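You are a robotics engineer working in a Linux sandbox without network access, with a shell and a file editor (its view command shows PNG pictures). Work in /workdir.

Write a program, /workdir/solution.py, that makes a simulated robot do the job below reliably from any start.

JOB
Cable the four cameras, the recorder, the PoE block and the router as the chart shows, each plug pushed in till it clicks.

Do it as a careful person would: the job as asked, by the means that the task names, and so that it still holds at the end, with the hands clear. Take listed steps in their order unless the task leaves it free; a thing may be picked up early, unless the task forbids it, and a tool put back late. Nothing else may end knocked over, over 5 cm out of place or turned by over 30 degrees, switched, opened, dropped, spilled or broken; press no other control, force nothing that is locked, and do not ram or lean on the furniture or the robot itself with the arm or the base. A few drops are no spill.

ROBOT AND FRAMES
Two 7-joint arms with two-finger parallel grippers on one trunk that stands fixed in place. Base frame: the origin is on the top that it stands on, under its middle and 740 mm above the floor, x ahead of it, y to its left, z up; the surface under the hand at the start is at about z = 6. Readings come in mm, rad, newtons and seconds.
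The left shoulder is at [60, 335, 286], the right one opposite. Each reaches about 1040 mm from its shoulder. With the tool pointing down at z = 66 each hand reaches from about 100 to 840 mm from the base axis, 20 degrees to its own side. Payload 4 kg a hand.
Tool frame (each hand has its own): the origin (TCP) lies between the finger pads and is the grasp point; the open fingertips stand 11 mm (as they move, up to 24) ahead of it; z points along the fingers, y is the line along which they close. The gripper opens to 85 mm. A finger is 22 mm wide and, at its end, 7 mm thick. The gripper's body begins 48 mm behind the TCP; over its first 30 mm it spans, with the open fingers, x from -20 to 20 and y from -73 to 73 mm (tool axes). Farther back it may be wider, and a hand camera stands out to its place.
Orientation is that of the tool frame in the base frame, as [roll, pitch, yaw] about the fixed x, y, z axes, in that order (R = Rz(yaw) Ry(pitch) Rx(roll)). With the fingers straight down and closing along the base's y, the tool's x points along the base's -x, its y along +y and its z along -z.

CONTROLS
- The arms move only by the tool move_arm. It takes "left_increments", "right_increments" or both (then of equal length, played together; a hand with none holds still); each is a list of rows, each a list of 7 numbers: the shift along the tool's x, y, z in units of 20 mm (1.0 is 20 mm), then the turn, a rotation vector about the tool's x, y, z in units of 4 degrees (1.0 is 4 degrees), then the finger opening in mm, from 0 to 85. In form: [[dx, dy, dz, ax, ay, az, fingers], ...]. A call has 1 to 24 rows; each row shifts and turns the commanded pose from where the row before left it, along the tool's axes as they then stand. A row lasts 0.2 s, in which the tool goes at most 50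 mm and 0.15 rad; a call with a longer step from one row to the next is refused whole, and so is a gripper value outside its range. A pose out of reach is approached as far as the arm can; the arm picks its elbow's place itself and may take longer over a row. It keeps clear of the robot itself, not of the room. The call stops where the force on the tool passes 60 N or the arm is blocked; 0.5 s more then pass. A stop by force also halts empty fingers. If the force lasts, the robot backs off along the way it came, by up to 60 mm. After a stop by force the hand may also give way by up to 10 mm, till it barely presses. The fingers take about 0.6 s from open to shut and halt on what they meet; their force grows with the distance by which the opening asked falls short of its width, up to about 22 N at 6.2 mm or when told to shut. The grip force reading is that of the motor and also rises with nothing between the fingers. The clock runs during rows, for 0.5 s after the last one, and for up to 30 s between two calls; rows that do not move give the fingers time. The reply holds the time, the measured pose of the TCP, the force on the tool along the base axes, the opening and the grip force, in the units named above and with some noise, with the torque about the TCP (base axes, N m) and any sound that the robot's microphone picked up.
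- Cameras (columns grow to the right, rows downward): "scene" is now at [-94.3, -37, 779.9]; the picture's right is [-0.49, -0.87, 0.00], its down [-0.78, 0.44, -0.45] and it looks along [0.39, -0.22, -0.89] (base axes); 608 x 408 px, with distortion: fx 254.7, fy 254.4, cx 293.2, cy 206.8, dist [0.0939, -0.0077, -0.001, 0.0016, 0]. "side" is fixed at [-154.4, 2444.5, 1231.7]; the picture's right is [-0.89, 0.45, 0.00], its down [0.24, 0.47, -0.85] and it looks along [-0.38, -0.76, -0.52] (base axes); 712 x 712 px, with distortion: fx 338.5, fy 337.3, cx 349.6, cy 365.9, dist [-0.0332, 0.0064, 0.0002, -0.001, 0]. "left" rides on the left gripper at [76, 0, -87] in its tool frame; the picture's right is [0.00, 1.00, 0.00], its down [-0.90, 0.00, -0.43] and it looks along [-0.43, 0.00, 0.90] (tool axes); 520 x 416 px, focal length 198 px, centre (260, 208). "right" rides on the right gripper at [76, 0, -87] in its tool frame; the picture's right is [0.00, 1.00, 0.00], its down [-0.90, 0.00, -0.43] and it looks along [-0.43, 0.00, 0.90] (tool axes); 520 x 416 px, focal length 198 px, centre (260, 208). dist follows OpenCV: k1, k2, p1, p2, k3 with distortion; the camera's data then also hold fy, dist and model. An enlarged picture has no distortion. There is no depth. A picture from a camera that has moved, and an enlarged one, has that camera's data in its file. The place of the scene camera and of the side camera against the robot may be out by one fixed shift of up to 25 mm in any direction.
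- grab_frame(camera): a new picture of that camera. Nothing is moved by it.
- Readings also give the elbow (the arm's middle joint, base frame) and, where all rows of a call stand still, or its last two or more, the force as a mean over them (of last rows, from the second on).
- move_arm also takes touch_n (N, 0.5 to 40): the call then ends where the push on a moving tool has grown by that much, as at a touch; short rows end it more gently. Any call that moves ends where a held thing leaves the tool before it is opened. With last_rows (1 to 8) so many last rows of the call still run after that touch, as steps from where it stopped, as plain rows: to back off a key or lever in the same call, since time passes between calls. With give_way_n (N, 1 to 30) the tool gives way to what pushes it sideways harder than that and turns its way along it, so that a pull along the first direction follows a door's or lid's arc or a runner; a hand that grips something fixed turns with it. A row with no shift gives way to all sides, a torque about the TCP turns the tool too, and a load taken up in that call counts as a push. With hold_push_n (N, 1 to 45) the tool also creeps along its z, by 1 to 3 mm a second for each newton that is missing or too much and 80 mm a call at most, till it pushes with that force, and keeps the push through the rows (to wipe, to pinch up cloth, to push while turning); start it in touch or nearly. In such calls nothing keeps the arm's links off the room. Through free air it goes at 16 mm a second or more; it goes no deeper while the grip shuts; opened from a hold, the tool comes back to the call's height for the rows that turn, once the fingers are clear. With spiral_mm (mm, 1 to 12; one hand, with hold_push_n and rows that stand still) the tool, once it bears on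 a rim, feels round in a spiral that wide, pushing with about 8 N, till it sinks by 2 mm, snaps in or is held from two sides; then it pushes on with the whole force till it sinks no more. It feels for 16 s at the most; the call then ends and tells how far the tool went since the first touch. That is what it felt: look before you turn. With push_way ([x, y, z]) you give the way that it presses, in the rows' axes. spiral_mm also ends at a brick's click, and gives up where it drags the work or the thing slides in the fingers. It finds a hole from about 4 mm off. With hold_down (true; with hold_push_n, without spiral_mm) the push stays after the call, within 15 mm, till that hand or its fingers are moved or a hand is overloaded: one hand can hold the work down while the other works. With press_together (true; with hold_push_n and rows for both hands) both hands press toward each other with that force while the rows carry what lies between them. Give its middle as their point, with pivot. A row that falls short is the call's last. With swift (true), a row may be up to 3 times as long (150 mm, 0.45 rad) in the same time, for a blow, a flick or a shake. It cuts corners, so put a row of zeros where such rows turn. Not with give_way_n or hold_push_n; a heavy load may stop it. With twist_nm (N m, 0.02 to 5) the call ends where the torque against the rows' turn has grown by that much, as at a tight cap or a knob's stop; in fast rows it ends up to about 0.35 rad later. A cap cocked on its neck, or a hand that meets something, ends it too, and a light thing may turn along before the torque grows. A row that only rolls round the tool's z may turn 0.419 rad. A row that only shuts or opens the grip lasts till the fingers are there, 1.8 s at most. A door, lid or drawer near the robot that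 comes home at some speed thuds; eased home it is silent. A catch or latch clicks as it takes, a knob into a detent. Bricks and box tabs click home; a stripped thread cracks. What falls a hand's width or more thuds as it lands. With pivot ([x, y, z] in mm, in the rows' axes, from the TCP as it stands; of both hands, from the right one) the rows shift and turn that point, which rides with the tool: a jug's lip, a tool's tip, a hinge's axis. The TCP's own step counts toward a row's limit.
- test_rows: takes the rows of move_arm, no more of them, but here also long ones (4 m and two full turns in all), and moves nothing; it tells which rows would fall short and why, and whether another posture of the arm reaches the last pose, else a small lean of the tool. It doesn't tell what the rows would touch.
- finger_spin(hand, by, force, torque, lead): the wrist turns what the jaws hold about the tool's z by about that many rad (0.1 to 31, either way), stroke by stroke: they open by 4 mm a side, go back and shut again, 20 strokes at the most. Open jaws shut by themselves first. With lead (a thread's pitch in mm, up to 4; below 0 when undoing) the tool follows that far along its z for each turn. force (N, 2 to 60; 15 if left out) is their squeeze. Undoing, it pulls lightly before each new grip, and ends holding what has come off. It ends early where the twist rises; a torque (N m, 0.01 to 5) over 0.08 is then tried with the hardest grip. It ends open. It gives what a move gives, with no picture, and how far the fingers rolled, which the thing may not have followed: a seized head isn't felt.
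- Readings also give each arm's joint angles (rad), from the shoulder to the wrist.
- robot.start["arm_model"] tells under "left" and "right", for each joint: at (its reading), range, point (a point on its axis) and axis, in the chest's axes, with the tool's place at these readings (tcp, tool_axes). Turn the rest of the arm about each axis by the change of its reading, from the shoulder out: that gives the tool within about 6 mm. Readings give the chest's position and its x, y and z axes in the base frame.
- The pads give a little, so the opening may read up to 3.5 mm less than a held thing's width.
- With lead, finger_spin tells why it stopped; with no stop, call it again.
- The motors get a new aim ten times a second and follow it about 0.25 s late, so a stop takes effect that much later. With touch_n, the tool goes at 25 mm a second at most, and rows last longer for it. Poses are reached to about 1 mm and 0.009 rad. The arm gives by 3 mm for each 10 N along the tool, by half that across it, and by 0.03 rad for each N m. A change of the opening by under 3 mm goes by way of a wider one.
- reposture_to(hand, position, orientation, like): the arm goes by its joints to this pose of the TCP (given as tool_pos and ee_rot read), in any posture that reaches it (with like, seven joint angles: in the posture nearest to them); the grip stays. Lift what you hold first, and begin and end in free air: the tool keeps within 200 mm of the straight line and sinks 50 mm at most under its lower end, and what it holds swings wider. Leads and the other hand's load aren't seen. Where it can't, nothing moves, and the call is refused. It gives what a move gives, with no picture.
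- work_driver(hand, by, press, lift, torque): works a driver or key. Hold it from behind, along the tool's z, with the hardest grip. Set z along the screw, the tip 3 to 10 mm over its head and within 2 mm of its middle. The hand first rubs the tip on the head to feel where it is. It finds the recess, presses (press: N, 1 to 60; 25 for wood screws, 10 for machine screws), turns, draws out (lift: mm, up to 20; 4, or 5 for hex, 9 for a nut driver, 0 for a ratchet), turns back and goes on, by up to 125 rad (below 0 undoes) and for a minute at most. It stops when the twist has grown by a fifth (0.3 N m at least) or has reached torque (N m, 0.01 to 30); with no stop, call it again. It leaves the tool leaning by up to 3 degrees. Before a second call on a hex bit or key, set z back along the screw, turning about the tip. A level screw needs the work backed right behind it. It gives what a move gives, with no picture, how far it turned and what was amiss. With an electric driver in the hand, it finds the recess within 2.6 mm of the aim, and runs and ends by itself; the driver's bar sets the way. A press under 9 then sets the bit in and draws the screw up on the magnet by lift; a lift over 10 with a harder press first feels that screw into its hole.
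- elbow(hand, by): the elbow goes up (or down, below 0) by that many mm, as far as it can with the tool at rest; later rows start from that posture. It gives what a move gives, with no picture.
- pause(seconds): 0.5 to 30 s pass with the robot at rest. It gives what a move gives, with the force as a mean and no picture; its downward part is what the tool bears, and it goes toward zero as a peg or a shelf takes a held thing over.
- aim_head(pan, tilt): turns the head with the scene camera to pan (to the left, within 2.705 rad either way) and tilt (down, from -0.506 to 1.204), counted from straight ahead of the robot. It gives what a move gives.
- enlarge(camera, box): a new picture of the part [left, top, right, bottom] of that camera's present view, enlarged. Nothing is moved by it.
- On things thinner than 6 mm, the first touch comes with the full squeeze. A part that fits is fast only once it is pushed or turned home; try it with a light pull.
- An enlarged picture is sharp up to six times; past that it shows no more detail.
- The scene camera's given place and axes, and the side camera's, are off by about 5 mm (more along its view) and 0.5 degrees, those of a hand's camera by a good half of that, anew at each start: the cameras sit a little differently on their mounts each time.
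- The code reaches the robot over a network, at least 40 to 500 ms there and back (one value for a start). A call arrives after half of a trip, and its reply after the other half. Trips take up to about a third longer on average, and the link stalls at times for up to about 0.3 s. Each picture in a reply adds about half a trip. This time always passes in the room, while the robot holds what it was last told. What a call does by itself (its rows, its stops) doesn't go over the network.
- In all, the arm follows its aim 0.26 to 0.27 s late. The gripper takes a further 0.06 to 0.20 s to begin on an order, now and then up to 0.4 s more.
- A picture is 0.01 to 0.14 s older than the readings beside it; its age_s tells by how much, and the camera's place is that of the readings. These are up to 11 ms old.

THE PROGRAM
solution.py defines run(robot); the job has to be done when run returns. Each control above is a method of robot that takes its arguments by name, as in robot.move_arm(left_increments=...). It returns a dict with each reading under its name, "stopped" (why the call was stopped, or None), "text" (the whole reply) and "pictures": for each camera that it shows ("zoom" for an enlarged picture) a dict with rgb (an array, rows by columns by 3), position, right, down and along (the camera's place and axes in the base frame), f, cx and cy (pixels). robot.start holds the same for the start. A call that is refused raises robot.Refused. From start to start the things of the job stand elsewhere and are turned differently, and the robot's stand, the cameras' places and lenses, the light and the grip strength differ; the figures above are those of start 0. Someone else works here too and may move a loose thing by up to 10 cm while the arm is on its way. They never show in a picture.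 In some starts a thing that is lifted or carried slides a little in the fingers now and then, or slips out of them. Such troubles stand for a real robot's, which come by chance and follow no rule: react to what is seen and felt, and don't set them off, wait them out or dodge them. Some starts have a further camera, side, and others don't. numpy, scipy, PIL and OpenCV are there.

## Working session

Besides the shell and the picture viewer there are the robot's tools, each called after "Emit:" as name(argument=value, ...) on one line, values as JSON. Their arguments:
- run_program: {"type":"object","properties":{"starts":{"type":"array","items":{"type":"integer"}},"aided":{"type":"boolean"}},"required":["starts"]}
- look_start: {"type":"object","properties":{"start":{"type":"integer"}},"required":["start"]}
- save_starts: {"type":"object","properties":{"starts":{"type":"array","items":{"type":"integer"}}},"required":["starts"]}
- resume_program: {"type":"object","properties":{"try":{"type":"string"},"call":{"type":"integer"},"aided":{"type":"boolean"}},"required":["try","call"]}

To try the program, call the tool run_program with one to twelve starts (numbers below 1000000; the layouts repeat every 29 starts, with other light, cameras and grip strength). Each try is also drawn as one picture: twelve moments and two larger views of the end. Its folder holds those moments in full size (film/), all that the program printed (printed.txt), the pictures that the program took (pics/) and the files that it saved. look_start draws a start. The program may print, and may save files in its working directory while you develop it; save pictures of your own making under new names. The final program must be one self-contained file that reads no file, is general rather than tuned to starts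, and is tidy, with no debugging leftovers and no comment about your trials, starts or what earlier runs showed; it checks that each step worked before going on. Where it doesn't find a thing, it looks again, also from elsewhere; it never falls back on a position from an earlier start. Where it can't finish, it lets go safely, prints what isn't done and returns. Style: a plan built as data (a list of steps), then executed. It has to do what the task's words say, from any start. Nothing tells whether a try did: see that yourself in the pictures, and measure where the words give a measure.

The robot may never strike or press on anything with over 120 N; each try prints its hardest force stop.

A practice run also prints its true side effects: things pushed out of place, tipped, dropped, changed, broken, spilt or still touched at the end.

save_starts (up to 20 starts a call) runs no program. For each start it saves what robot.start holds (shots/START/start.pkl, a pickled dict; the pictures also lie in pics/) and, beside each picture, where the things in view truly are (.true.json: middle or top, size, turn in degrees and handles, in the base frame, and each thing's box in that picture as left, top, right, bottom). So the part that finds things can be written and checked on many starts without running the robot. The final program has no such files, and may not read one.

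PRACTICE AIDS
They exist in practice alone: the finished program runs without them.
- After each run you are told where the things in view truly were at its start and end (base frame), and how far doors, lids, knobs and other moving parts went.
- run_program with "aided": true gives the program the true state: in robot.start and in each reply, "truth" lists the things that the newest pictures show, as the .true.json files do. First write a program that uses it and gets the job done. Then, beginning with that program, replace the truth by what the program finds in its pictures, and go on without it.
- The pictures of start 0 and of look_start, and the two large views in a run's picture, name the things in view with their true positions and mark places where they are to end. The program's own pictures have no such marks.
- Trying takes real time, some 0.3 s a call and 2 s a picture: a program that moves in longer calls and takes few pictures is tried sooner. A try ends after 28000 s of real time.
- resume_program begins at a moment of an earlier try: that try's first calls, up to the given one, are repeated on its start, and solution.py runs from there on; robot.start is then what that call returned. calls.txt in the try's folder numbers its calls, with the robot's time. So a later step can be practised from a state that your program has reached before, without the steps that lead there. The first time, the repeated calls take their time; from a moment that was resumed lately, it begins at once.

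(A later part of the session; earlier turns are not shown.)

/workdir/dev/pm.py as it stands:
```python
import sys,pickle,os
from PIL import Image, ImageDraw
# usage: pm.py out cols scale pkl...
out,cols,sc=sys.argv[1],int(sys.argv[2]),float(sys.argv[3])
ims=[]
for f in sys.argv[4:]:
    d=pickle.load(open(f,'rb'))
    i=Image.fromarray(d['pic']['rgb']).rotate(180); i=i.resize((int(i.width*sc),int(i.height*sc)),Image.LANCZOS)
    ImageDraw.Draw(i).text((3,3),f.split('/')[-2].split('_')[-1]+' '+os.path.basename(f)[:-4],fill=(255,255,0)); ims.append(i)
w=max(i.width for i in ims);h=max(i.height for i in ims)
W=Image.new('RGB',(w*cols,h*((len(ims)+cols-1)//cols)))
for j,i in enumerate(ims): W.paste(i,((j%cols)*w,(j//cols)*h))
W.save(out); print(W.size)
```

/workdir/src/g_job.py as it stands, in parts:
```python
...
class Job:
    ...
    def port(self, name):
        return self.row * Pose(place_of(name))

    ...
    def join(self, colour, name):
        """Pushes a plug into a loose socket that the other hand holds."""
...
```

Emit:
run_program(starts=[2,23,13,17])

```text
start 2: the program ran to its end; ended at 48 s after 19 calls; force stops 0; side effects: none; picture: runs/023_start2/film.png
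truly, at the start (base frame, mm): white patch lead middle [255.0, 98.0, 5.0]; first white patch plug middle [356.0, 143.0, 5.0], turned -91.0 degrees; second white patch plug middle [345.0, 38.0, 5.0], turned -97.0 degrees; red patch lead middle [202.0, -191.0, 3.0]; first red patch plug middle [297.0, -143.0, 5.0], turned -89.0 degrees; second red patch plug middle [299.0, -235.0, 5.0], turned -89.0 degrees; orange patch lead middle [220.0, 286.0, 3.0]; first orange patch plug middle [325.0, 268.0, 5.0], turned -125.0 degrees; second orange patch plug middle [272.0, 192.0, 5.0], turned -125.0 degrees; black patch lead middle [181.0, -443.0, 3.0]; first black patch plug middle [284.0, -415.0, 5.0], turned -101.0 degrees; second black patch plug middle [267.0, -506.0, 5.0], turned -100.0 degrees; purple patch lead middle [225.0, 9.0, 5.0]; first purple patch plug middle [326.0, -3.0, 5.0], turned -125.0 degrees; second purple patch plug middle [286.0, -81.0, 5.0], turned -122.0 degrees; pink patch lead middle [242.0, -324.0, 3.0]
truly, at the end (base frame, mm): white patch lead middle [255.0, 98.0, 5.0]; first white patch plug middle [356.0, 142.0, 5.0], turned -92.0 degrees; second white patch plug middle [345.0, 39.0, 6.0], turned -97.0 degrees; red patch lead middle [202.0, -191.0, 3.0]; first red patch plug middle [297.0, -143.0, 5.0], turned -89.0 degrees; second red patch plug middle [299.0, -235.0, 5.0], turned -89.0 degrees; orange patch lead middle [220.0, 286.0, 3.0]; first orange patch plug middle [325.0, 268.0, 5.0], turned -125.0 degrees; second orange patch plug middle [272.0, 192.0, 5.0], turned -125.0 degrees; black patch lead middle [181.0, -443.0, 3.0]; first black patch plug middle [284.0, -415.0, 5.0], turned -101.0 degrees; second black patch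 plug middle [267.0, -506.0, 5.0], turned -100.0 degrees; purple patch lead middle [226.0, 10.0, 5.0]; first purple patch plug middle [328.0, -2.0, 5.0], turned -124.0 degrees; second purple patch plug middle [286.0, -81.0, 5.0], turned -122.0 degrees; pink patch lead middle [242.0, -324.0, 3.0]

start 23: the program ran to its end; ended at 138 s after 70 calls; force stops 0; side effects: none; picture: runs/023_start23/film.png
truly, at the start (base frame, mm): white patch lead middle [203.0, 107.0, 3.0]; first white patch plug middle [299.0, 155.0, 5.0], turned -89.0 degrees; second white patch plug middle [300.0, 63.0, 5.0], turned -89.0 degrees; red patch lead middle [189.0, -78.0, 3.0]; first red patch plug middle [286.0, -34.0, 5.0], turned -91.0 degrees; second red patch plug middle [284.0, -126.0, 5.0], turned -91.0 degrees; orange patch lead middle [219.0, 356.0, 3.0]; first orange patch plug middle [316.0, 400.0, 5.0], turned -91.0 degrees; second orange patch plug middle [314.0, 308.0, 5.0], turned -91.0 degrees; black patch lead middle [209.0, -391.0, 3.0]; first black patch plug middle [291.0, -324.0, 5.0], turned -77.0 degrees; second black patch plug middle [313.0, -413.0, 5.0], turned -77.0 degrees; purple patch lead middle [220.0, 49.0, 5.0]; first purple patch plug middle [312.0, 104.0, 5.0], turned -85.0 degrees; second purple patch plug middle [318.0, 12.0, 5.0], turned -84.0 degrees; pink patch lead middle [172.0, -184.0, 3.0]
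truly, at the end (base frame, mm): white patch lead middle [203.0, 107.0, 3.0]; first white patch plug middle [299.0, 155.0, 5.0], turned -89.0 degrees; second white patch plug middle [300.0, 63.0, 5.0], turned -89.0 degrees; red patch lead middle [179.0, -82.0, 3.0]; first red patch plug middle [264.0, -15.0, 5.0], turned -79.0 degrees; second red patch plug middle [283.0, -124.0, 5.0], turned -87.0 degrees; orange patch lead middle [219.0, 356.0, 3.0]; first orange patch plug middle [316.0, 400.0, 5.0], turned -91.0 degrees; second orange patch plug middle [314.0, 308.0, 5.0], turned -91.0 degrees; black patch lead middle [209.0, -391.0, 3.0]; first black patch plug middle [291.0, -324.0, 5.0], turned -77.0 degrees; second black patch plug middle [313.0, -413.0, 5.0], turned -77.0 degrees; purple patch lead middle [220.0, 49.0, 5.0]; first purple patch plug middle [312.0, 104.0, 5.0], turned -85.0 degrees; second purple patch plug middle [318.0, 12.0, 5.0], turned -84.0 degrees; pink patch lead middle [172.0, -184.0, 3.0]

start 13: the program ran to its end; ended at 149 s after 62 calls; force stops 0; side effects: none; picture: runs/023_start13/film.png
truly, at the start (base frame, mm): white patch lead middle [121.0, 55.0, 3.0]; first white patch plug middle [210.0, 114.0, 5.0], turned -82.0 degrees; second white patch plug middle [223.0, 23.0, 5.0], turned -82.0 degrees; red patch lead middle [208.0, -147.0, 3.0]; first red patch plug middle [304.0, -100.0, 5.0], turned -90.0 degrees; second red patch plug middle [304.0, -192.0, 5.0], turned -90.0 degrees; orange patch lead middle [146.0, 220.0, 3.0]; first orange patch plug middle [250.0, 242.0, 5.0], turned -104.0 degrees; second orange patch plug middle [228.0, 152.0, 5.0], turned -104.0 degrees; black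 patch lead middle [213.0, -331.0, 3.0]; first black patch plug middle [319.0, -343.0, 5.0], turned -123.0 degrees; second black patch plug middle [270.0, -421.0, 5.0], turned -122.0 degrees; purple patch lead middle [209.0, -99.0, 6.0]; first purple patch plug middle [303.0, -51.0, 5.0], turned -89.0 degrees; second purple patch plug middle [305.0, -143.0, 5.0], turned -88.0 degrees; pink patch lead middle [140.0, -200.0, 5.0]
truly, at the end (base frame, mm): white patch lead middle [121.0, 55.0, 3.0]; first white patch plug middle [210.0, 114.0, 5.0], turned -82.0 degrees; second white patch plug middle [223.0, 23.0, 5.0], turned -82.0 degrees; red patch lead middle [174.0, 108.0, 6.0]; first red patch plug middle [204.0, 228.0, 5.0], turned -40.0 degrees; second red patch plug middle [297.0, 86.0, 5.0], turned -75.0 degrees; orange patch lead middle [146.0, 221.0, 3.0]; first orange patch plug middle [251.0, 242.0, 5.0], turned -104.0 degrees; second orange patch plug middle [228.0, 152.0, 5.0], turned -104.0 degrees; black patch lead middle [213.0, -331.0, 3.0]; first black patch plug middle [319.0, -343.0, 5.0], turned -123.0 degrees; purple patch lead middle [195.0, -90.0, 5.0]; first purple patch plug middle [302.0, -52.0, 5.0], turned -96.0 degrees; second purple patch plug middle [274.0, -166.0, 5.0], turned -107.0 degrees; pink patch lead middle [135.0, -196.0, 3.0]; first pink patch plug middle [211.0, -114.0, 5.0], turned -69.0 degrees

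start 17: the program ran to its end; ended at 114 s after 52 calls; force stops 0; side effects: none; picture: runs/023_start17/film.png
truly, at the start (base frame, mm): white patch lead middle [149.0, 10.0, 5.0]; first white patch plug middle [255.0, -3.0, 5.0], turned -123.0 degrees; red patch lead middle [198.0, -241.0, 3.0]; first red patch plug middle [293.0, -194.0, 5.0], turned -89.0 degrees; second red patch plug middle [295.0, -286.0, 5.0], turned -89.0 degrees; orange patch lead middle [160.0, 219.0, 3.0]; first orange patch plug middle [265.0, 231.0, 5.0], turned -109.0 degrees; second orange patch plug middle [235.0, 144.0, 5.0], turned -109.0 degrees; purple patch lead middle [186.0, -83.0, 3.0]; first purple patch plug middle [289.0, -54.0, 5.0], turned -100.0 degrees; second purple patch plug middle [273.0, -144.0, 5.0], turned -100.0 degrees; pink patch lead middle [166.0, -408.0, 5.0]; first bench bullet lead socket middle [486.0, 92.0, 10.0], turned -92.0 degrees; second bench bullet lead socket middle [533.0, 95.0, 10.0], turned -79.0 degrees; second bench bullet lead middle [552.0, 70.0, 12.0]; first bench bullet lead middle [540.0, 110.0, 4.0]
truly, at the end (base frame, mm): white patch lead middle [149.0, 10.0, 5.0]; first white patch plug middle [255.0, -3.0, 5.0], turned -123.0 degrees; second white patch plug middle [203.0, -82.0, 5.0], turned -124.0 degrees; red patch lead middle [202.0, -413.0, 7.0]; first red patch plug middle [289.0, -391.0, 16.0], turned -99.0 degrees; second red patch plug middle [295.0, -398.0, 5.0], turned -59.0 degrees; orange patch lead middle [160.0, 219.0, 3.0]; first orange patch plug middle [265.0, 231.0, 5.0], turned -109.0 degrees; second orange patch plug middle [235.0, 144.0, 5.0], turned -109.0 degrees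; black patch lead middle [104.0, -451.0, 3.0]; first black patch plug middle [198.0, -400.0, 5.0], turned -87.0 degrees; second black patch plug middle [203.0, -492.0, 5.0], turned -87.0 degrees; purple patch lead middle [186.0, -83.0, 3.0]; first purple patch plug middle [289.0, -54.0, 5.0], turned -100.0 degrees; second purple patch plug middle [273.0, -144.0, 5.0], turned -100.0 degrees; pink patch lead middle [165.0, -414.0, 5.0]
truly, parts that move: first purple patch plug latch turns from 0 (shut) to 8 (open) degrees: -0 at the start, -0 to -0 on the way, -0 at the end; first white patch plug latch turns from 0 (shut) to 8 (open) degrees: -0 at the start, -0 to -0 on the way, -0 at the end; second purple patch plug latch turns from 0 (shut) to 8 (open) degrees: -0 at the start, -0 to -0 on the way, -0 at the end; first red patch plug latch turns from 0 (shut) to 8 (open) degrees: -0 at the start, -0 to -0 on the way, -0 at the end; second red patch plug latch turns from 0 (shut) to 8 (open) degrees: -0 at the start, -0 to -0 on the way, -0 at the end
```

```bash
cd /workdir; tail -n 4 runs/023_start2/log.txt | cut -c1-200; python3 dev/pm.py v/a.png 5 0.6 runs/023_start23/*_{up,roll*,z*,d*,survey1}.pkl $(ls runs/023_start17/*_{y*,survey1}.pkl | sort)
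```

```text
  33.5    reposture left [-1.55, 0.2, -1.56, 2.5, -0.94, 0.89, -0.88] 2 10.82
  47.8 <144.0 -191.5 2.5 | 90.0 -0.0 0.0>
  47.8    travel right <144.0 -191.5 70.3 | -90.0 -0.0 180.0> margin -45.19
  47.8 TROUBLE the right arm has no room for its way
(1560, 996)
```

View /workdir/v/a.png

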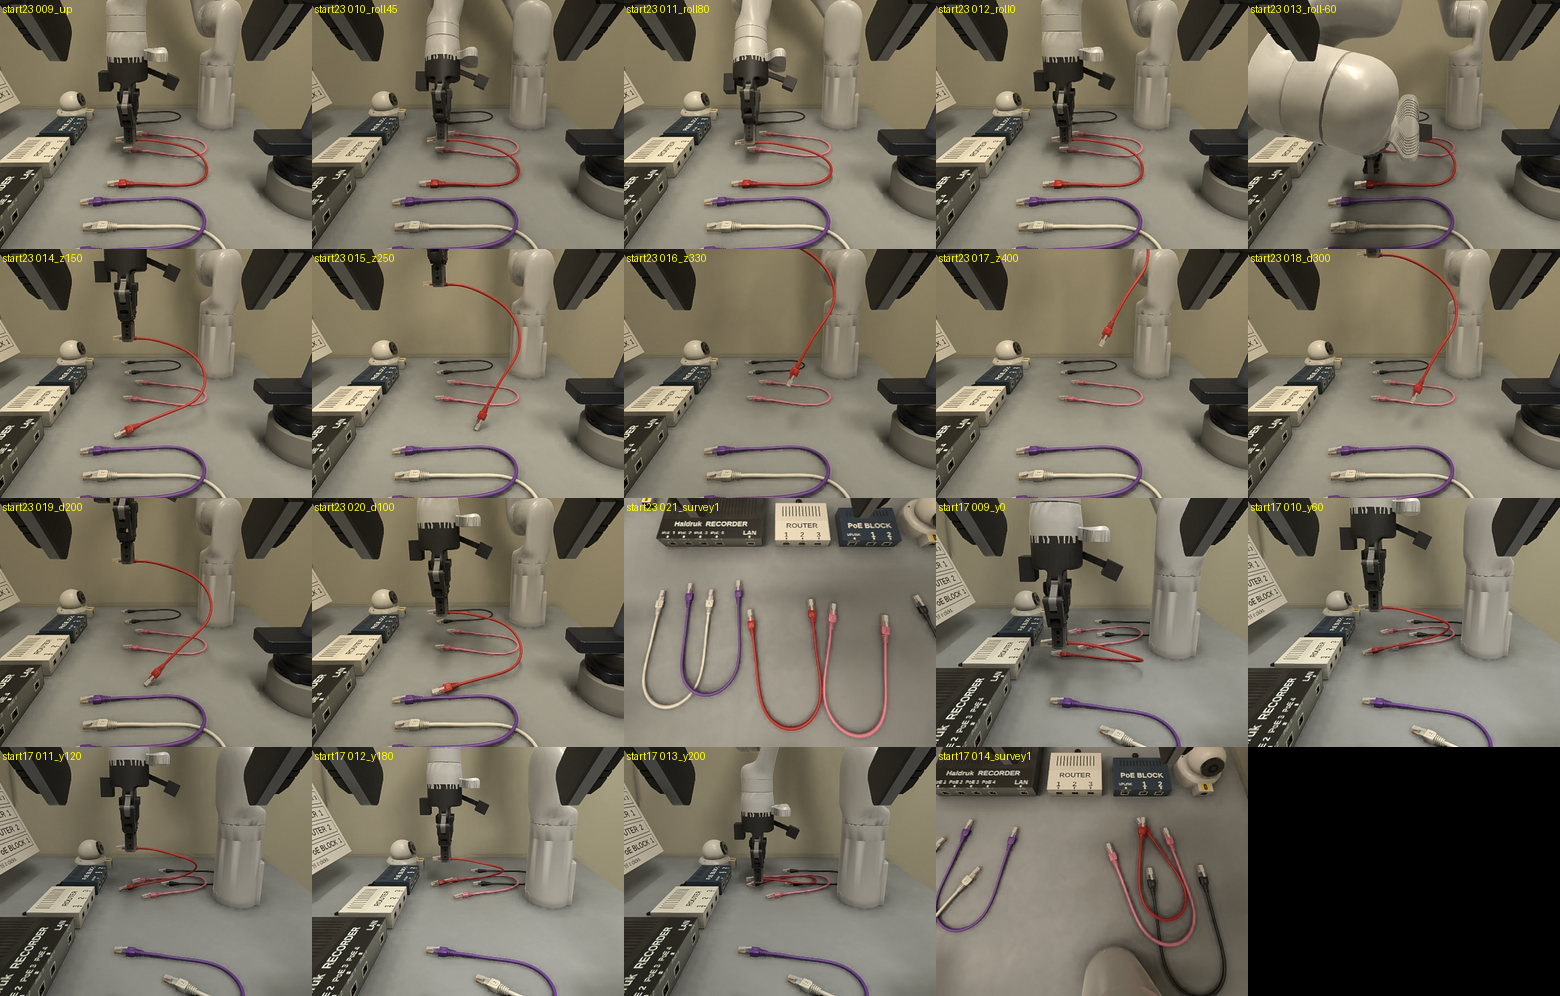

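```bash
cd /workdir; grep -v "marks\|calibr" runs/023_start23/log.txt | grep -i "roll\|stopped" | cut -c1-170; python3 dev/pm.py v/a.png 4 0.74 $(ls runs/023_start13/*_{survey*,z*,over,d*}.pkl | sort)
```

```text
  64.9 #10 roll45
  64.9 roll45 <278.0 -132.6 63.1 | 178.7 -0.5 156.5> [0.0, -0.6, 0.4] 13.9
  67.4    stopped right the arm was blocked (upper arm on something outside); the co <283.9 -118.1 64.2 | -179.3 -0.7 150.4> [-0.5, -0.1, -0.4]
  69.0 #11 roll80
  69.0 roll80 <283.9 -118.2 64.2 | -179.3 -0.8 150.4> [-0.3, -0.4, 0.1] 13.9
  72.8 #12 roll0
  72.8 roll0 <277.4 -125.2 66.2 | 178.5 -0.3 179.9> [0.0, -0.5, 1.0] 13.9
  77.8 #13 roll-60
  77.8 roll-60 <277.3 -108.3 55.0 | 178.7 0.4 -120.1> [-0.3, 0.6, 0.3] 13.9
 131.3    stopped right the force on the tool changed by as much as was asked; the c <276.3 -124.9 25.2 | 178.7 -0.4 179.8> [0.2, 0.8, 1.0]
(1536, 921)
```

View /workdir/v/a.png

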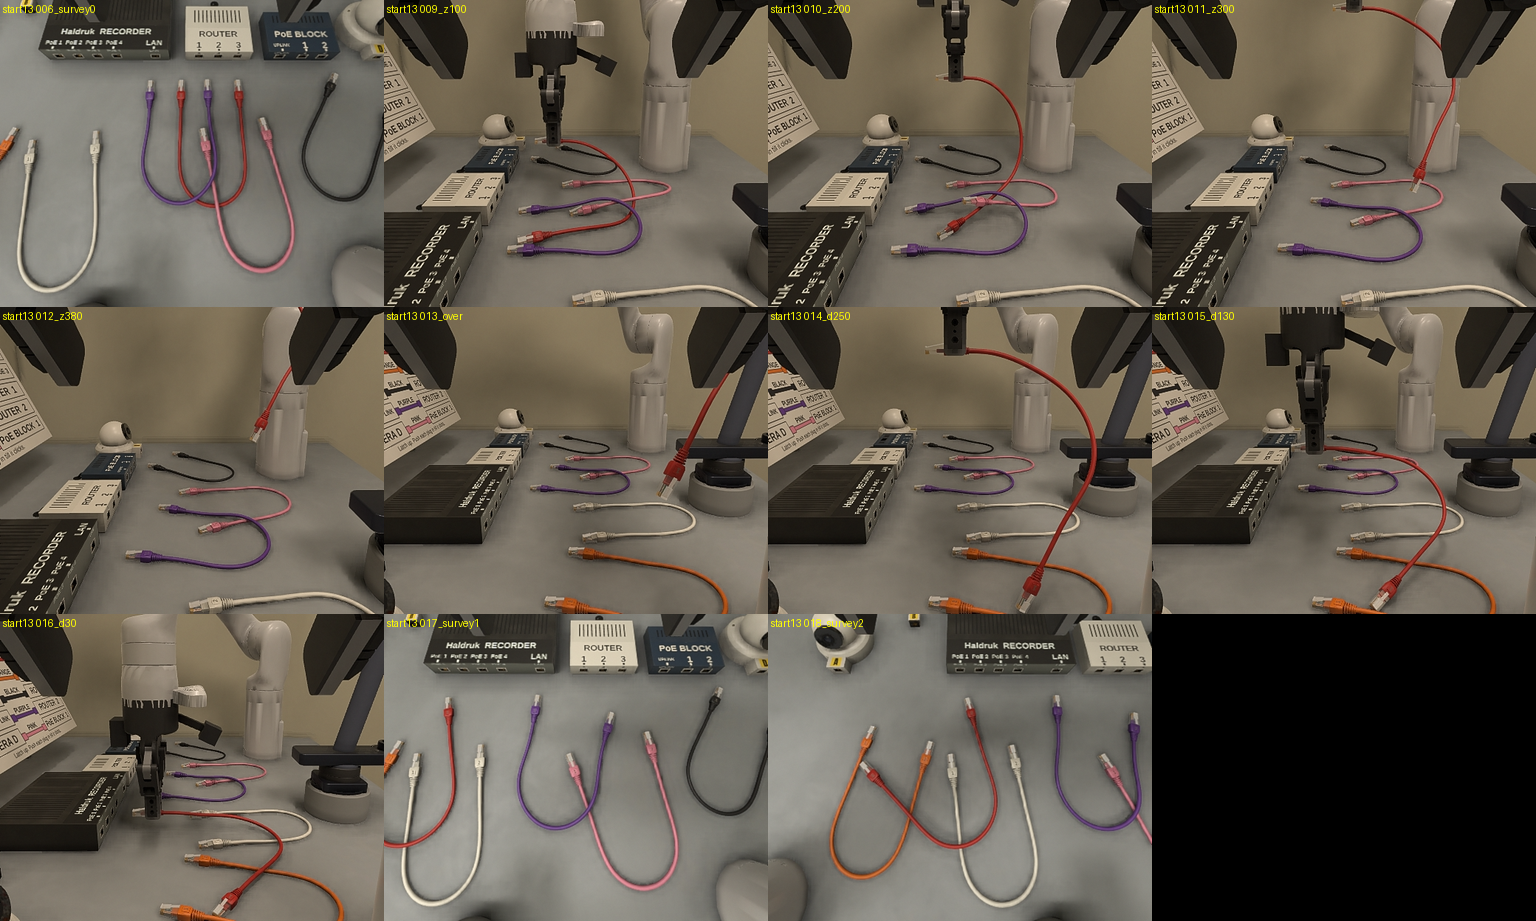

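```bash
cd /workdir
grep -h "stopped" runs/019_*/log.txt | sed 's/<.*//; s/^ *[0-9.]* *//' | sort | uniq -c | sort -rn | head; grep "HEARD\|left the\|no longer in\|slipped" runs/019_*/log.txt | cut -c1-150 | head -30; grep -h TROUBLE runs/019_*/log.txt | sed 's/^ *[0-9.]* TROUBLE//' | sort | uniq -c | sort -rn; cat runs/019_start0/calls.txt | head -5
```

```text
    265 stopped right the force on the tool changed by as much as was asked; the c 
     86 stopped left the force on the tool changed by as much as was asked; the c 
      1 stopped right the held thing left the tool; the commanded pose is now the  
runs/019_start0/log.txt: 117.9    stopped left the force on the tool changed by as much as was asked; the c <398.7 257.2 33.6 | -179.6 -1.4 179.8> [-1
runs/019_start0/log.txt: 156.4    stopped left the force on the tool changed by as much as was asked; the c <384.3 53.2 37.6 | -179.8 0.1 -179.4> [-0.
runs/019_start0/log.txt: 159.2    stopped left the force on the tool changed by as much as was asked; the c <384.3 52.7 37.8 | -179.8 0.2 -179.4> [-0.
runs/019_start0/log.txt: 163.4    stopped left the force on the tool changed by as much as was asked; the c <396.7 53.4 36.7 | -179.7 0.2 -179.6> [-2.
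runs/019_start0/log.txt: 209.8    stopped left the force on the tool changed by as much as was asked; the c <396.2 -10.9 39.3 | 180.0 -0.4 -179.8> [-1
runs/019_start0/log.txt: 314.5    stopped left the force on the tool changed by as much as was asked; the c <445.9 123.5 31.1 | 179.9 -32.0 -179.7> [1
runs/019_start0/log.txt: 609.3    stopped left the force on the tool changed by as much as was asked; the c <493.5 135.7 31.5 | -177.5 -23.2 179.7> [-
runs/019_start0/log.txt: 674.2    stopped left the force on the tool changed by as much as was asked; the c <433.2 123.6 33.9 | -179.8 10.1 180.0> [0.
runs/019_start0/log.txt: 680.8    stopped left the force on the tool changed by as much as was asked; the c <445.9 123.8 30.8 | -179.8 -32.1 180.0> [-
runs/019_start0/log.txt: 704.6    stopped left the force on the tool changed by as much as was asked; the c <446.3 123.4 30.8 | -179.8 -32.0 180.0> [1
runs/019_start0/log.txt: 859.6    stopped left the force on the tool changed by as much as was asked; the c <434.4 123.5 35.7 | 180.0 9.8 -179.8> [-0.
runs/019_start0/log.txt: 866.1    stopped left the force on the tool changed by as much as was asked; the c <445.8 123.3 31.9 | -179.8 -32.1 -179.8> [
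runs/019_start0/log.txt:1157.6    stopped left the force on the tool changed by as much as was asked; the c <495.4 135.8 32.4 | -176.8 -22.6 179.7> [-
runs/019_start13/log.txt: 196.7    stopped left the force on the tool changed by as much as was asked; the c <441.1 181.3 68.0 | 179.8 9.9 179.9> [1.4
runs/019_start13/log.txt: 206.9    stopped left the force on the tool changed by as much as was asked; the c <384.6 173.8 38.5 | 180.0 10.3 -179.9> [1
runs/019_start13/log.txt: 213.6    stopped left the force on the tool changed by as much as was asked; the c <384.3 189.1 37.6 | 179.9 9.9 180.0> [1.0
runs/019_start13/log.txt: 220.4    stopped left the force on the tool changed by as much as was asked; the c <396.6 190.0 29.1 | -179.8 -32.0 179.8> [
runs/019_start13/log.txt: 309.5    stopped left the force on the tool changed by as much as was asked; the c <410.2 192.2 29.2 | -179.1 -29.2 179.9> [
runs/019_start13/log.txt: 365.6    stopped left the force on the tool changed by as much as was asked; the c <396.1 195.1 36.2 | -173.5 9.9 179.8> [1.
runs/019_start13/log.txt: 380.4    stopped left the force on the tool changed by as much as was asked; the c <394.7 195.4 35.9 | -173.5 9.9 -180.0> [-
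runs/019_start13/log.txt: 391.4    stopped left the force on the tool changed by as much as was asked; the c <384.5 173.6 36.6 | -179.9 9.9 -179.9> [-
runs/019_start13/log.txt: 397.6    stopped left the force on the tool changed by as much as was asked; the c <396.6 173.6 30.9 | -179.9 -31.6 -179.9> 
runs/019_start13/log.txt: 687.7    stopped left the force on the tool changed by as much as was asked; the c <449.6 187.4 32.7 | -176.3 -21.4 178.8> [
runs/019_start13/log.txt: 743.7    stopped left the force on the tool changed by as much as was asked; the c <411.9 193.8 37.4 | -173.1 10.0 179.8> [0
runs/019_start13/log.txt: 768.2    stopped left the force on the tool changed by as much as was asked; the c <384.4 173.9 36.2 | 180.0 10.1 -179.7> [0
runs/019_start13/log.txt: 774.6    stopped left the force on the tool changed by as much as was asked; the c <396.0 173.5 31.9 | -179.8 -31.8 179.9> [
runs/019_start13/log.txt: 865.1    stopped left the force on the tool changed by as much as was asked; the c <411.5 175.5 32.2 | -179.4 -29.4 -180.0> 
runs/019_start13/log.txt: 931.0    stopped left the force on the tool changed by as much as was asked; the c <384.6 172.9 35.7 | 179.9 10.1 179.9> [0.
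runs/019_start13/log.txt: 937.2    stopped left the force on the tool changed by as much as was asked; the c <396.4 173.1 31.4 | 179.9 -32.3 -179.9> [
runs/019_start13/log.txt: 960.7    stopped left the force on the tool changed by as much as was asked; the c <396.7 173.4 31.2 | 180.0 -32.1 -179.9> [
     29  something lay in the fingers' way
     27  there is no clear place for the purple plug
     23  there is no clear place for the pink plug
     22  the left arm has no room for its way
     13  there is no clear place for the red plug
     13  no loose red plug was found
     12  the orange plug does not sit well in the fingers
      9  the red plug does not sit well in the fingers
      9  the fingers did not shut on the thing as they should
      8  the plug did not click
      7  no loose black plug was found
      6  there is no clear place for the black plug
      6  the purple plug could not be picked up
      4  the red plug is no longer where it was seen
      4  the pink plug does not sit well in the fingers
      4  the pink plug could not be picked up
      4  the black plug is no longer where it was seen
      4  no hand reaches the plug
      3  the white plug is no longer where it was seen
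      3  the lead was caught on its way
      2  the red plug could not be picked up
      2  the pink plug is no longer where it was seen
      2  the black plug could not be picked up
      2  no loose purple plug was found
      2  no loose pink plug was found
      1  the socket of camera C found no flat place
      1  the robot refused reposture_to
      1  the purple plug does not sit well in the fingers
      1  the orange plug has turned in the fingers
      1  the black plug does not sit well in the fingers
1 0.3 s enlarge
2 0.7 s enlarge
3 5.0 s move_arm
4 7.1 s move_arm
5 8.5 s move_arm
```

```bash
cd /workdir; for s in 0 2 4 6 9 13; do echo "== $s"; awk '/inspect|socket near/{i=$0} /grip /{g=$3} /touched/{t=$0} / take /{k=$0} / held /{h=$0} /fingers. way/{print "WAY " i " g=" g " " t} /did not shut/{print "SHUT " i " g=" g " " k} /not sit well/{print "SIT " h " " k}' runs/019_start$s/log.txt | sed 's/ \+/ /g; s/inspect //; s/[0-9.]* touched//; s/[0-9.]* take//; s/, /,/g' | cut -c1-190; done
```

```text
== 0
SIT 692.5 held orange <-1.0 -0.3 0.3 | -0.5 -0.7 -1.9> 0.69 0.82 front 9.36  left 21.0 [-0.65,0.59,-1.98] [-0.2,0.2,0.1]
SIT 785.0 held orange <-2.7 0.0 0.5 | -0.4 4.5 -1.7> 0.57 0.69 front 9.27  right 13.5 [0.87,-0.11,-0.74] [-0.3,0.3,-0.3]
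SIT 1230.3 held red <-3.1 0.1 0.1 | 0.9 3.1 -0.1> 0.64 0.84 front 9.35  right 13.6 [0.13,1.66,-0.54] [0.2,1.2,0.5]
SIT 1258.3 held red <-3.6 -0.1 1.4 | 0.2 3.5 -0.5> 0.64 0.81 front 9.34  right 13.1 [-0.23,0.31,-0.14] [-1.1,-0.3,0.4]
== 2
SIT 248.4 held orange <-1.7 0.4 0.6 | -0.0 3.5 0.1> 0.43 0.44 front 10.03  right 13.6 [2.13,1.32,0.36] [0.1,-0.3,0.3]
SIT 277.9 held orange <-1.2 0.5 0.2 | -0.0 1.6 0.1> 0.45 0.45 front 10.35  right 13.8 [0.68,4.31,-0.74] [0.6,-0.1,0.6]
WAY 1143.0 red <-51.9 -46.2 4.8 | 6.9 4.1 1.7> 0.72 0.59 0.66 g=None  [-0.07,1.53,4.22]
WAY 1166.0 red <-51.2 -54.5 5.4 | 4.4 4.2 1.2> 0.7 0.53 0.67 g=None  [0.62,0.16,3.95]
WAY 1248.0 red <-74.6 -60.6 4.5 | -56.7 1.5 -0.9> 0.52 0.42 0.52 g=None  [0.51,-0.34,6.85]
SHUT 1518.6 black <-93.7 -370.8 15.0 | -51.8 0.0 -23.5> 0.37 0.25 0.37 g=19  right 16.0 [0.16,-0.4,0.95] [-0.7,0.8,0.9]
SHUT 1584.7 black <-95.9 -369.5 14.6 | -53.3 -7.5 -27.2> 0.35 0.27 0.38 g=19  right 10.2 [2.56,-1.03,0.91] [-1.1,-0.4,3.3]
SHUT 1644.1 black <-96.0 -368.6 18.2 | -53.6 1.4 -26.7> 0.37 0.3 0.49 g=19  right 10.0 [0.72,-0.69,0.23] [-0.2,-1.0,0.3]
SHUT 1680.5 black <-95.2 -368.4 18.5 | -53.7 0.4 -26.0> 0.36 0.29 0.45 g=19  right 9.9 [2.16,1.74,-1.08] [-0.2,0.7,1.6]
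SHUT 1741.0 black <-93.1 -369.1 14.6 | -53.3 -2.9 -25.7> 0.39 0.27 0.46 g=19  right 10.1 [1.28,1.1,0.48] [-0.3,-0.1,1.0]
SIT 1817.0 held black <-5.8 -0.9 1.0 | -3.8 14.6 0.2> 0.24 0.29 front 10.5  right 15.1 [0.42,0.11,-0.48] [0.3,0.5,0.3]
WAY 1858.0 pink <-61.3 -373.8 5.1 | 22.3 8.6 -1.5> 0.53 0.36 0.4 g=19  [-2.27,1.43,3.72]
== 4
SIT 391.7 held pink <1.0 -0.2 -0.1 | 0.0 -9.2 -0.6> 0.71 0.91 front 10.29  right 13.3 [0.29,0.41,0.31] [-0.9,0.0,-0.1]
SIT 616.4 held orange <-2.8 0.4 -0.4 | 1.0 -4.2 -0.4> 0.26 0.24 front 8.94  right 13.6 [-0.03,-0.55,0.26] [-0.8,0.1,-0.4]
SIT 642.4 held orange <-3.9 -0.8 2.5 | -0.3 2.4 -1.0> 0.42 0.48 front 10.18  right 13.4 [-0.58,0.61,0.06] [-1.2,0.0,-0.5]
SIT 1096.7 held red <-0.1 -0.4 -1.5 | -0.1 13.6 -1.0> 0.45 0.34 front 4.29  right 13.4 [0.18,3.86,0.18] [0.3,5.6,-0.3]
== 6
WAY 150.1 orange <-84.5 88.3 3.6 | 39.0 1.0 -1.4> 0.7 0.47 0.6 g=28 
SIT 263.5 held orange <-1.1 -0.3 -0.1 | -0.4 -0.3 -0.1> 0.69 0.75 front 9.1  left 20.9 [-0.16,1.46,-0.22] [-0.2,0.3,-0.3]
SIT 300.8 held orange <-3.2 0.1 1.1 | -0.5 7.0 -0.9> 0.56 0.65 front 9.52  right 13.3 [0.92,-0.94,-0.64] [0.7,0.2,-0.6]
SIT 1212.5 held pink <-0.2 0.0 0.7 | 0.1 -3.4 -0.6> 0.56 0.74 front 9.22  right 13.4 [0.22,-0.17,-0.02] [-0.4,-0.1,0.5]
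SIT 1269.0 held pink <-0.2 -0.0 0.2 | 1.0 -1.1 -1.9> 0.73 0.9 front 9.78  right 13.7 [-0.07,0.32,0.62] [-0.8,0.5,-0.2]
SIT 1426.6 held red <-3.6 -0.1 1.4 | 0.5 4.2 0.3> 0.66 0.74 front 9.66  right 13.6 [0.19,0.5,1.06] [0.0,0.1,-0.5]
SIT 1450.9 held red <-4.1 -0.0 1.3 | 0.1 4.2 -0.2> 0.64 0.74 front 11.02  right 13.7 [1.12,-1.83,-0.74] [-0.9,-0.6,1.2]
SIT 1521.0 held red <-2.5 0.4 2.1 | 0.2 6.9 0.9> 0.67 0.65 front 9.52  right 13.8 [0.99,1.35,1.86] [0.2,-0.7,-0.3]
WAY 1543.4 red <-62.3 94.9 5.5 | 25.4 7.3 3.4> 0.69 0.44 0.59 g=28  [-0.93,0.15,4.16]
WAY 1593.8 red <-38.7 84.3 6.3 | 16.1 5.8 3.8> 0.7 0.44 0.47 g=None  [0.93,0.45,3.82]
SIT 1656.2 held red <-4.1 -0.0 1.4 | -0.5 5.4 -0.1> 0.63 0.68 front 9.5  right 13.7 [0.22,-1.21,-0.54] [0.3,0.8,0.7]
SIT 1708.4 held purple <0.6 -0.1 0.6 | 0.3 -7.3 -0.5> 0.73 0.86 front 11.27  right 13.5 [-1.48,1.68,-0.58] [-0.4,0.6,1.0]
SHUT 1806.9 black <-44.2 -478.8 18.1 | 13.3 5.3 -0.2> 0.47 0.32 0.41 g=28  right 0.2 [-0.66,-0.15,-1.0] [0.3,-0.1,0.3]
SHUT 1860.5 black <-45.2 -479.2 19.7 | 13.1 6.0 -0.4> 0.47 0.35 0.43 g=28  right 0.0 [1.22,-2.45,0.71] [0.0,-0.8,-0.9]
SHUT 1916.0 black <-44.2 -478.7 18.5 | 13.8 5.7 2.7> 0.44 0.31 0.4 g=28  right 0.0 [-0.64,-0.04,-0.77] [-0.1,-0.2,-0.9]
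SHUT 1984.8 black <-44.9 -479.2 19.8 | 13.5 6.0 0.9> 0.47 0.34 0.41 g=28  right 0.1 [-1.23,-0.77,-0.48] [-0.3,0.6,0.2]
== 9
SIT 455.6 held orange <-0.5 0.2 -0.3 | 0.5 -1.2 0.6> 0.7 0.62 front 9.6  left 20.9 [-0.5,-0.49,-1.42] [-0.4,0.3,-0.4]
WAY 513.6 socket near <32.6 72.5 9.7 | 16.5 1.2 -12.7> 0.81 lean 10 g=28  [0.35,-0.66,8.88]
WAY 527.4 socket near <32.6 72.6 9.5 | 16.9 1.1 -11.4> 0.81 lean 10 g=28  [0.51,-0.28,9.08]
WAY 541.3 socket near <32.2 72.3 10.3 | 16.1 1.5 -13.3> 0.81 lean 10 g=28  [0.21,-0.94,6.08]
WAY 541.3 socket near <32.2 72.3 10.3 | 16.1 1.5 -13.3> 0.81 lean 10 g=28  [0.21,-0.94,6.08]
WAY 601.2 socket near <32.5 72.3 9.9 | 16.2 0.9 -13.9> 0.81 lean 10 g=28  [-0.35,-1.3,6.35]
WAY 615.3 socket near <32.4 72.4 10.3 | 16.2 1.4 -13.3> 0.81 lean 10 g=28  [-0.03,0.25,6.34]
WAY 629.3 socket near <32.4 72.3 10.4 | 16.5 1.4 -12.7> 0.81 lean 10 g=28  [-0.04,0.04,6.38]
WAY 629.3 socket near <32.4 72.3 10.4 | 16.5 1.4 -12.7> 0.81 lean 10 g=28  [-0.04,0.04,6.38]
WAY 685.3 socket near <32.4 72.2 9.9 | 16.3 0.8 -13.0> 0.81 lean 10 g=28  [1.02,1.29,7.47]
WAY 699.6 socket near <32.3 72.4 10.1 | 16.4 1.1 -12.5> 0.81 lean 10 g=28  [1.72,1.13,6.27]
WAY 714.0 socket near <32.3 72.4 10.4 | 16.6 0.8 -12.5> 0.81 lean 10 g=28  [0.48,0.43,5.58]
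WAY 714.0 socket near <32.3 72.4 10.4 | 16.6 0.8 -12.5> 0.81 lean 10 g=28  [0.48,0.43,5.58]
SIT 754.4 held red <-2.0 0.3 0.7 | 0.0 0.5 -0.1> 0.65 0.82 front 9.13  right 13.8 [0.63,-0.8,-0.04] [1.0,0.0,-0.1]
SIT 785.1 held red <-2.9 0.7 0.1 | 0.6 0.2 0.3> 0.66 0.84 front 9.27  right 13.5 [0.3,0.01,-0.44] [0.8,-0.1,0.0]
WAY 879.0 socket near <34.6 109.7 8.0 | -6.1 1.4 -0.9> 0.82 lean 10 g=28  [1.52,0.16,9.98]
WAY 892.5 socket near <34.5 109.4 8.4 | -5.7 1.1 -1.6> 0.81 lean 10 g=28  [1.12,-0.06,9.88]
WAY 906.0 socket near <34.8 109.8 8.0 | -5.7 0.8 0.2> 0.81 lean 10 g=28  [0.09,-0.29,9.68]
WAY 906.0 socket near <34.8 109.8 8.0 | -5.7 0.8 0.2> 0.81 lean 10 g=28  [0.09,-0.29,9.68]
WAY 1084.1 pink <-76.6 -351.4 4.6 | 41.4 2.1 0.3> 0.63 0.49 0.63 g=19  [0.42,-0.76,4.92]
WAY 1122.1 pink <-77.3 -351.7 4.2 | 44.1 2.8 0.4> 0.63 0.43 0.63 g=19  [0.68,-0.41,5.42]
WAY 1160.4 pink <-78.2 -350.1 4.4 | 45.1 3.1 -0.1> 0.63 0.49 0.64 g=19  [1.53,-0.02,2.72]
== 13
SIT 297.1 held orange <-0.3 -0.4 -0.0 | 0.1 0.4 -0.0> 0.69 0.78 front 9.22  left 21.6 [0.41,0.8,1.08] [-0.3,-0.2,2.5]
WAY 360.6 socket near <19.4 90.4 7.4 | 6.4 -13.7 -4.0> 0.82 lean 10 g=28  [0.78,0.25,2.28]
WAY 738.8 socket near <35.6 89.6 9.3 | 7.1 0.7 -14.0> 0.82 lean 10 g=28  [0.49,-0.35,3.48]
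SIT 852.4 held orange <-0.7 0.0 -0.1 | -0.5 -0.1 -0.7> 0.69 0.68 front 9.15  left 21.6 [0.13,-0.02,0.06] [-0.6,-0.9,0.7]
SIT 948.8 held orange <-1.1 0.1 -0.5 | -0.8 -0.7 -0.7> 0.69 0.79 front 9.24  left 22.2 [0.39,0.56,0.64] [0.0,-0.1,-0.2]
SIT 1216.5 held pink <0.7 0.2 1.0 | -0.3 -7.8 0.1> 0.68 0.84 front 10.85  right 13.6 [0.8,-0.62,0.37] [0.2,-0.1,0.6]
WAY 1565.2 red <-165.6 -186.2 4.1 | -67.0 1.0 0.4> 0.72 0.7 0.74 g=19  [-0.47,-0.28,1.62]
```

```bash
cd /workdir; python3 - <<'E'
import re,glob
for f in sorted(glob.glob('runs/019_*/log.txt')):
    n=0; out=[]
    for l in open(f):
        w=l.split()
        if len(w)<2: continue
        if w[1]=='STEP': port=' '.join(w[3:-2]); n=0
        if w[1]=='choice': ch=w[2][0]+w[3]
        if w[1]=='held': h=re.search(r'<(.*)>',l)[1].replace('|','').split(); fr=w[-1]
        if w[1]=='opening': op=re.search(r'<(.*)>',l)[1].split()[1:3]
        if w[1]=='poke':
            n+=1; a=re.findall(r'\[(.*?)\]',l)
        if w[1] in('poke','harder') and w[-1]=='1' and port not in('camera B','camera C'):
            print(f[9:16],port[-8:].ljust(8),ch,'pokes',n,'at',a[0],'held x,z,dip',h[0],h[2],h[4],'front',fr,'op',*op)
E
```

```text
start0/ camera A l0 pokes 1 at 0.0, 0.0 held x,z,dip -0.6 0.5 -1.9 front 5.33 op 0.0 0.5
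start0/ er PoE 1 l0 pokes 3 at 0.2, 0.4 held x,z,dip -0.1 0.4 -0.2 front 2.79 op 0.2 0.8
start0/ er PoE 3 l0 pokes 1 at 0.0, 0.0 held x,z,dip 0.7 -1.1 -3.3 front 3.38 op 0.4 -0.5
start0/ er PoE 2 r0 pokes 5 at -0.2, -1.0 held x,z,dip 0.0 0.1 -0.9 front 3.69 op 0.5 -0.1
start0/ camera D r0 pokes 3 at 0.0, -0.4 held x,z,dip 0.2 0.2 0.3 front 5.37 op 0.2 -0.6
start0/  block 1 r0 pokes 2 at 0.0, 0.4 held x,z,dip 1.0 -0.4 -1.6 front 4.6 op 0.6 -0.1
start0/ k uplink r0 pokes 3 at 0.4, -0.2 held x,z,dip -0.1 -0.3 -3.1 front 6.77 op 0.2 -0.1
start0/ router 2 r0 pokes 2 at 0.0, 0.0 held x,z,dip 0.6 -0.2 -0.6 front 3.55 op 0.0 0.1
start0/ rder LAN r0 pokes 1 at 0.0, 0.0 held x,z,dip -0.3 -0.2 -0.7 front 6.66 op 0.4 -0.2
start0/ router 1 r-10 pokes 1 at 0.0, 0.0 held x,z,dip 0.4 -0.2 -0.1 front 7.98 op 0.0 -0.6
start13 er PoE 3 r0 pokes 1 at 0.0, 0.0 held x,z,dip -0.1 0.4 -0.4 front 4.59 op -0.1 0.2
start13 camera A l0 pokes 12 at -0.8, -0.2 held x,z,dip -1.0 0.2 -0.1 front 4.17 op 0.0 -0.2
start13 er PoE 1 l0 pokes 1 at 0.0, 0.0 held x,z,dip -0.5 0.6 0.2 front 4.86 op 0.3 0.7
start13 camera D r0 pokes 2 at 0.0, 0.2 held x,z,dip -0.3 0.2 -1.0 front 6.69 op 0.1 0.5
start13 er PoE 2 l0 pokes 1 at 0.0, 0.0 held x,z,dip -0.9 -0.1 0.1 front 4.85 op 0.2 0.1
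start13 rder LAN r0 pokes 1 at 0.0, 0.0 held x,z,dip -0.1 -0.3 -0.0 front 3.73 op 0.4 0.0
start2/ k uplink r0 pokes 3 at 0.2, -0.8 held x,z,dip 0.5 0.3 -0.4 front 3.42 op 0.2 0.6
start2/ router 2 r0 pokes 2 at 0.0, 0.0 held x,z,dip -0.0 -0.2 -0.0 front 4.35 op 0.2 0.5
start2/ er PoE 3 r0 pokes 2 at 0.2, 0.2 held x,z,dip 0.3 0.1 -0.3 front 5.86 op 0.1 0.2
start2/ camera A r0 pokes 2 at 0.0, 0.0 held x,z,dip -0.6 0.4 -0.0 front 5.22 op 0.3 -0.3
start2/ er PoE 1 r0 pokes 2 at 0.0, 0.0 held x,z,dip -1.1 0.9 0.4 front 6.0 op -0.1 0.1
start2/ er PoE 2 r0 pokes 1 at 0.0, 0.0 held x,z,dip 0.1 -0.1 -0.1 front 7.26 op -0.3 0.2
start2/ router 1 r0 pokes 1 at 0.0, 0.0 held x,z,dip 0.7 -0.8 -2.7 front 4.91 op 0.1 0.7
start2/ camera D r0 pokes 10 at 0.0, -0.6 held x,z,dip 0.2 0.0 -0.5 front 2.13 op 0.2 0.7
start4/ camera A r0 pokes 1 at 0.0, 0.0 held x,z,dip -0.2 0.6 -1.8 front 3.46 op -0.1 0.0
start4/ er PoE 1 r0 pokes 1 at 0.0, 0.0 held x,z,dip 0.3 0.5 0.1 front 4.04 op -0.3 0.0
start4/ rder LAN r0 pokes 1 at 0.0, 0.0 held x,z,dip -0.1 -0.0 0.2 front 4.25 op 0.2 0.5
start4/ router 1 r-10 pokes 1 at 0.0, 0.0 held x,z,dip -0.1 -0.3 0.0 front 8.43 op -0.4 1.1
start4/ camera D r0 pokes 4 at 0.0, -1.2 held x,z,dip 0.6 -0.7 -2.0 front 4.16 op 0.1 1.3
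start4/  block 1 r0 pokes 1 at 0.0, 0.0 held x,z,dip 0.7 -1.2 -2.3 front 4.03 op -0.1 0.7
start4/ k uplink r0 pokes 1 at 0.0, 0.0 held x,z,dip 0.8 -0.3 -3.0 front 4.0 op 0.1 1.2
start4/ router 2 r0 pokes 1 at 0.0, 0.0 held x,z,dip 0.7 -0.2 -1.1 front 3.45 op -0.3 1.2
start4/ er PoE 3 r0 pokes 5 at -0.2, -1.0 held x,z,dip 0.1 0.5 -0.2 front 3.97 op -0.1 1.2
start6/ er PoE 3 r0 pokes 1 at 0.0, 0.0 held x,z,dip 0.2 0.0 -0.3 front 6.08 op -0.0 -0.8
start6/ camera A r0 pokes 1 at 0.0, 0.0 held x,z,dip -0.1 -0.0 -0.3 front 4.07 op 0.2 -0.5
start6/ er PoE 1 r0 pokes 2 at 0.0, 0.0 held x,z,dip -0.4 0.6 0.3 front 2.85 op 0.2 0.3
start6/ camera D r-10 pokes 2 at 0.0, 0.0 held x,z,dip 0.1 0.4 -0.0 front 6.18 op -1.7 0.2
start6/  block 1 r0 pokes 1 at 0.0, 0.0 held x,z,dip -0.1 0.0 -0.1 front 4.85 op 0.5 0.3
start6/ er PoE 2 r0 pokes 3 at 0.2, 0.0 held x,z,dip -0.6 0.6 -0.1 front 5.89 op -0.3 -0.1
start6/ k uplink r0 pokes 1 at 0.0, 0.0 held x,z,dip 0.1 0.7 -2.4 front 4.97 op 0.1 0.9
start9/ k uplink r0 pokes 4 at 0.2, -0.4 held x,z,dip 0.0 0.0 -1.3 front 4.15 op 0.2 0.6
start9/ router 2 r0 pokes 1 at 0.0, 0.0 held x,z,dip 0.3 0.1 -2.1 front 3.79 op -0.0 0.6
start9/ camera A l0 pokes 7 at -0.6, -1.2 held x,z,dip -0.4 -0.2 -2.2 front 4.04 op -0.1 0.1
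start9/ er PoE 1 l0 pokes 1 at 0.0, 0.0 held x,z,dip -1.1 0.8 0.4 front 4.05 op 0.0 -0.4
start9/ er PoE 3 r0 pokes 7 at 0.0, 1.2 held x,z,dip 0.3 0.3 -4.5 front 6.68 op 0.0 0.4
start9/ er PoE 2 l0 pokes 1 at 0.0, 0.0 held x,z,dip 0.1 -0.0 -0.4 front 5.65 op -0.3 0.1
start9/ camera D r0 pokes 1 at 0.0, 0.0 held x,z,dip -0.3 0.2 0.3 front 4.45 op 0.2 0.8
```

```bash
cd /workdir; python3 dev/pm.py v/a.png 4 0.75 runs/022_start{4,13,17}/*_{near,up35,fw6,down}.pkl; for s in 4 13 17 19; do grep -A60 "socket <" runs/022_start$s/log.txt | grep -v "#\|travel\|letter" | grep "near\|fw\|HEARD\|other\|down\|stopped" | sed 's/the force on the tool changed by as much as was asked; the c//; s/  */ /g' | cut -c1-110; echo; done
```

```text
(1560, 936)
 117.5 other <100.6 86.3 8.6 | 2.2 -0.0 0.0>
 119.7 near <142.4 89.1 17.1 | 5.6 6.4 -3.2> 0.78
 135.5 fw2 <115.6 85.0 65.4 | 4.2 0.1 0.0> [-0.4, 0.4, -1.4] 20.8
 138.2 fw4 <88.7 81.6 58.8 | 3.3 -0.1 0.1> [0.5, -0.5, -0.6] 20.8
 141.1 fw6 <61.6 78.3 51.8 | 2.3 -0.2 -0.1> [1.6, 0.4, -0.7] 20.8
 143.2 HEARD thud
 143.2 stopped left the held thing left the tool; the commanded pose is now the <461.2 76.6 69.9 | -179.0 9.9 
 144.2 fw8 <35.4 73.7 44.7 | 1.1 0.1 0.0> [-0.4, -0.5, -0.3] 0.3
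 146.9 fw10 <7.9 69.9 38.4 | 0.1 0.1 -0.1> [-0.3, 0.4, -0.1] 0.3
 150.2 down <7.7 69.8 7.3 | 0.1 0.1 -0.1> [0.4, 0.6, 0.2] 0.3

 56.5 other <99.0 85.5 8.4 | 2.1 -0.0 0.0>
 59.1 near <146.5 89.1 8.7 | -0.4 1.0 -0.4> 0.81
 78.5 fw2 <119.9 85.4 58.3 | -0.5 -0.0 -0.1> [0.0, 0.2, 0.0] 20.8
 81.9 fw4 <92.1 81.6 53.9 | 0.1 -0.1 0.1> [1.3, -0.3, -0.5] 20.8
 85.4 fw6 <64.1 78.0 48.4 | 0.1 -0.2 0.1> [2.3, 1.6, 0.1] 20.8
 88.9 fw8 <42.1 75.8 44.0 | 0.1 -0.8 0.5> [10.5, 4.4, -2.8] 20.8
 91.5 HEARD thud
 92.6 fw10 <1.7 68.3 39.4 | 0.0 1.0 -0.4> [1.6, 0.8, -0.3] 22.2
 96.3 stopped left <377.9 171.1 40.3 | -179.9 9.0 -179.5> [0.5, -0.7, -0.1]
 96.3 down <1.3 68.1 14.5 | 0.0 1.0 -0.5> [0.5, -0.7, -0.1] 22.2

 69.2 other <99.8 89.8 8.2 | -1.7 -0.0 0.0>
 71.7 near <145.3 87.6 9.9 | 11.1 1.4 1.5> 0.81
 88.8 fw2 <118.3 83.8 58.2 | 9.2 -0.0 -0.1> [0.5, 0.6, -0.4] 21.0
 91.9 fw4 <91.2 81.3 54.1 | 6.7 -0.0 -0.2> [0.9, 0.6, -1.0] 21.0
 94.9 fw6 <63.8 78.1 48.2 | 4.3 -0.1 0.1> [2.6, 1.3, -0.7] 21.0
 98.0 fw8 <36.0 74.8 43.7 | 2.4 0.2 0.1> [-0.1, -0.8, -0.9] 21.0
 101.0 fw10 <8.1 70.2 38.0 | 0.1 0.1 0.1> [0.5, -0.5, -0.6] 21.0
 102.5 stopped left <384.1 72.5 59.5 | -179.9 10.0 179.9> [0.7, -0.2, 0.5]
 102.5 down <9.0 69.4 33.6 | 0.1 -0.0 0.1> [0.7, -0.2, 0.5] 21.0

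 52.1 other <103.0 83.7 8.5 | -7.8 -0.0 0.0>
 54.4 near <146.8 90.2 10.6 | 0.3 2.4 -1.3> 0.77
 71.6 fw2 <118.5 87.0 60.8 | 0.2 0.3 0.3> [0.7, -0.3, -0.5] 21.3
 74.7 fw4 <90.5 82.9 55.5 | 0.2 0.2 -0.1> [0.5, 0.1, -0.3] 21.3
 77.7 fw6 <64.0 79.3 50.3 | 0.2 0.2 -0.1> [0.4, 0.3, 0.7] 21.3
 80.8 fw8 <36.5 74.5 43.8 | 0.2 0.2 -0.1> [0.1, 1.1, -0.2] 21.3
 83.8 fw10 <7.0 69.8 38.2 | -0.0 -0.0 -0.1> [0.2, 0.2, -0.5] 21.3
 87.4 stopped left <432.3 222.3 36.8 | 180.0 10.0 -179.9> [-1.0, -0.5, 0.8]
 87.4 down <8.0 69.2 10.4 | -0.0 -0.0 -0.1> [-1.0, -0.5, 0.8] 21.3
```

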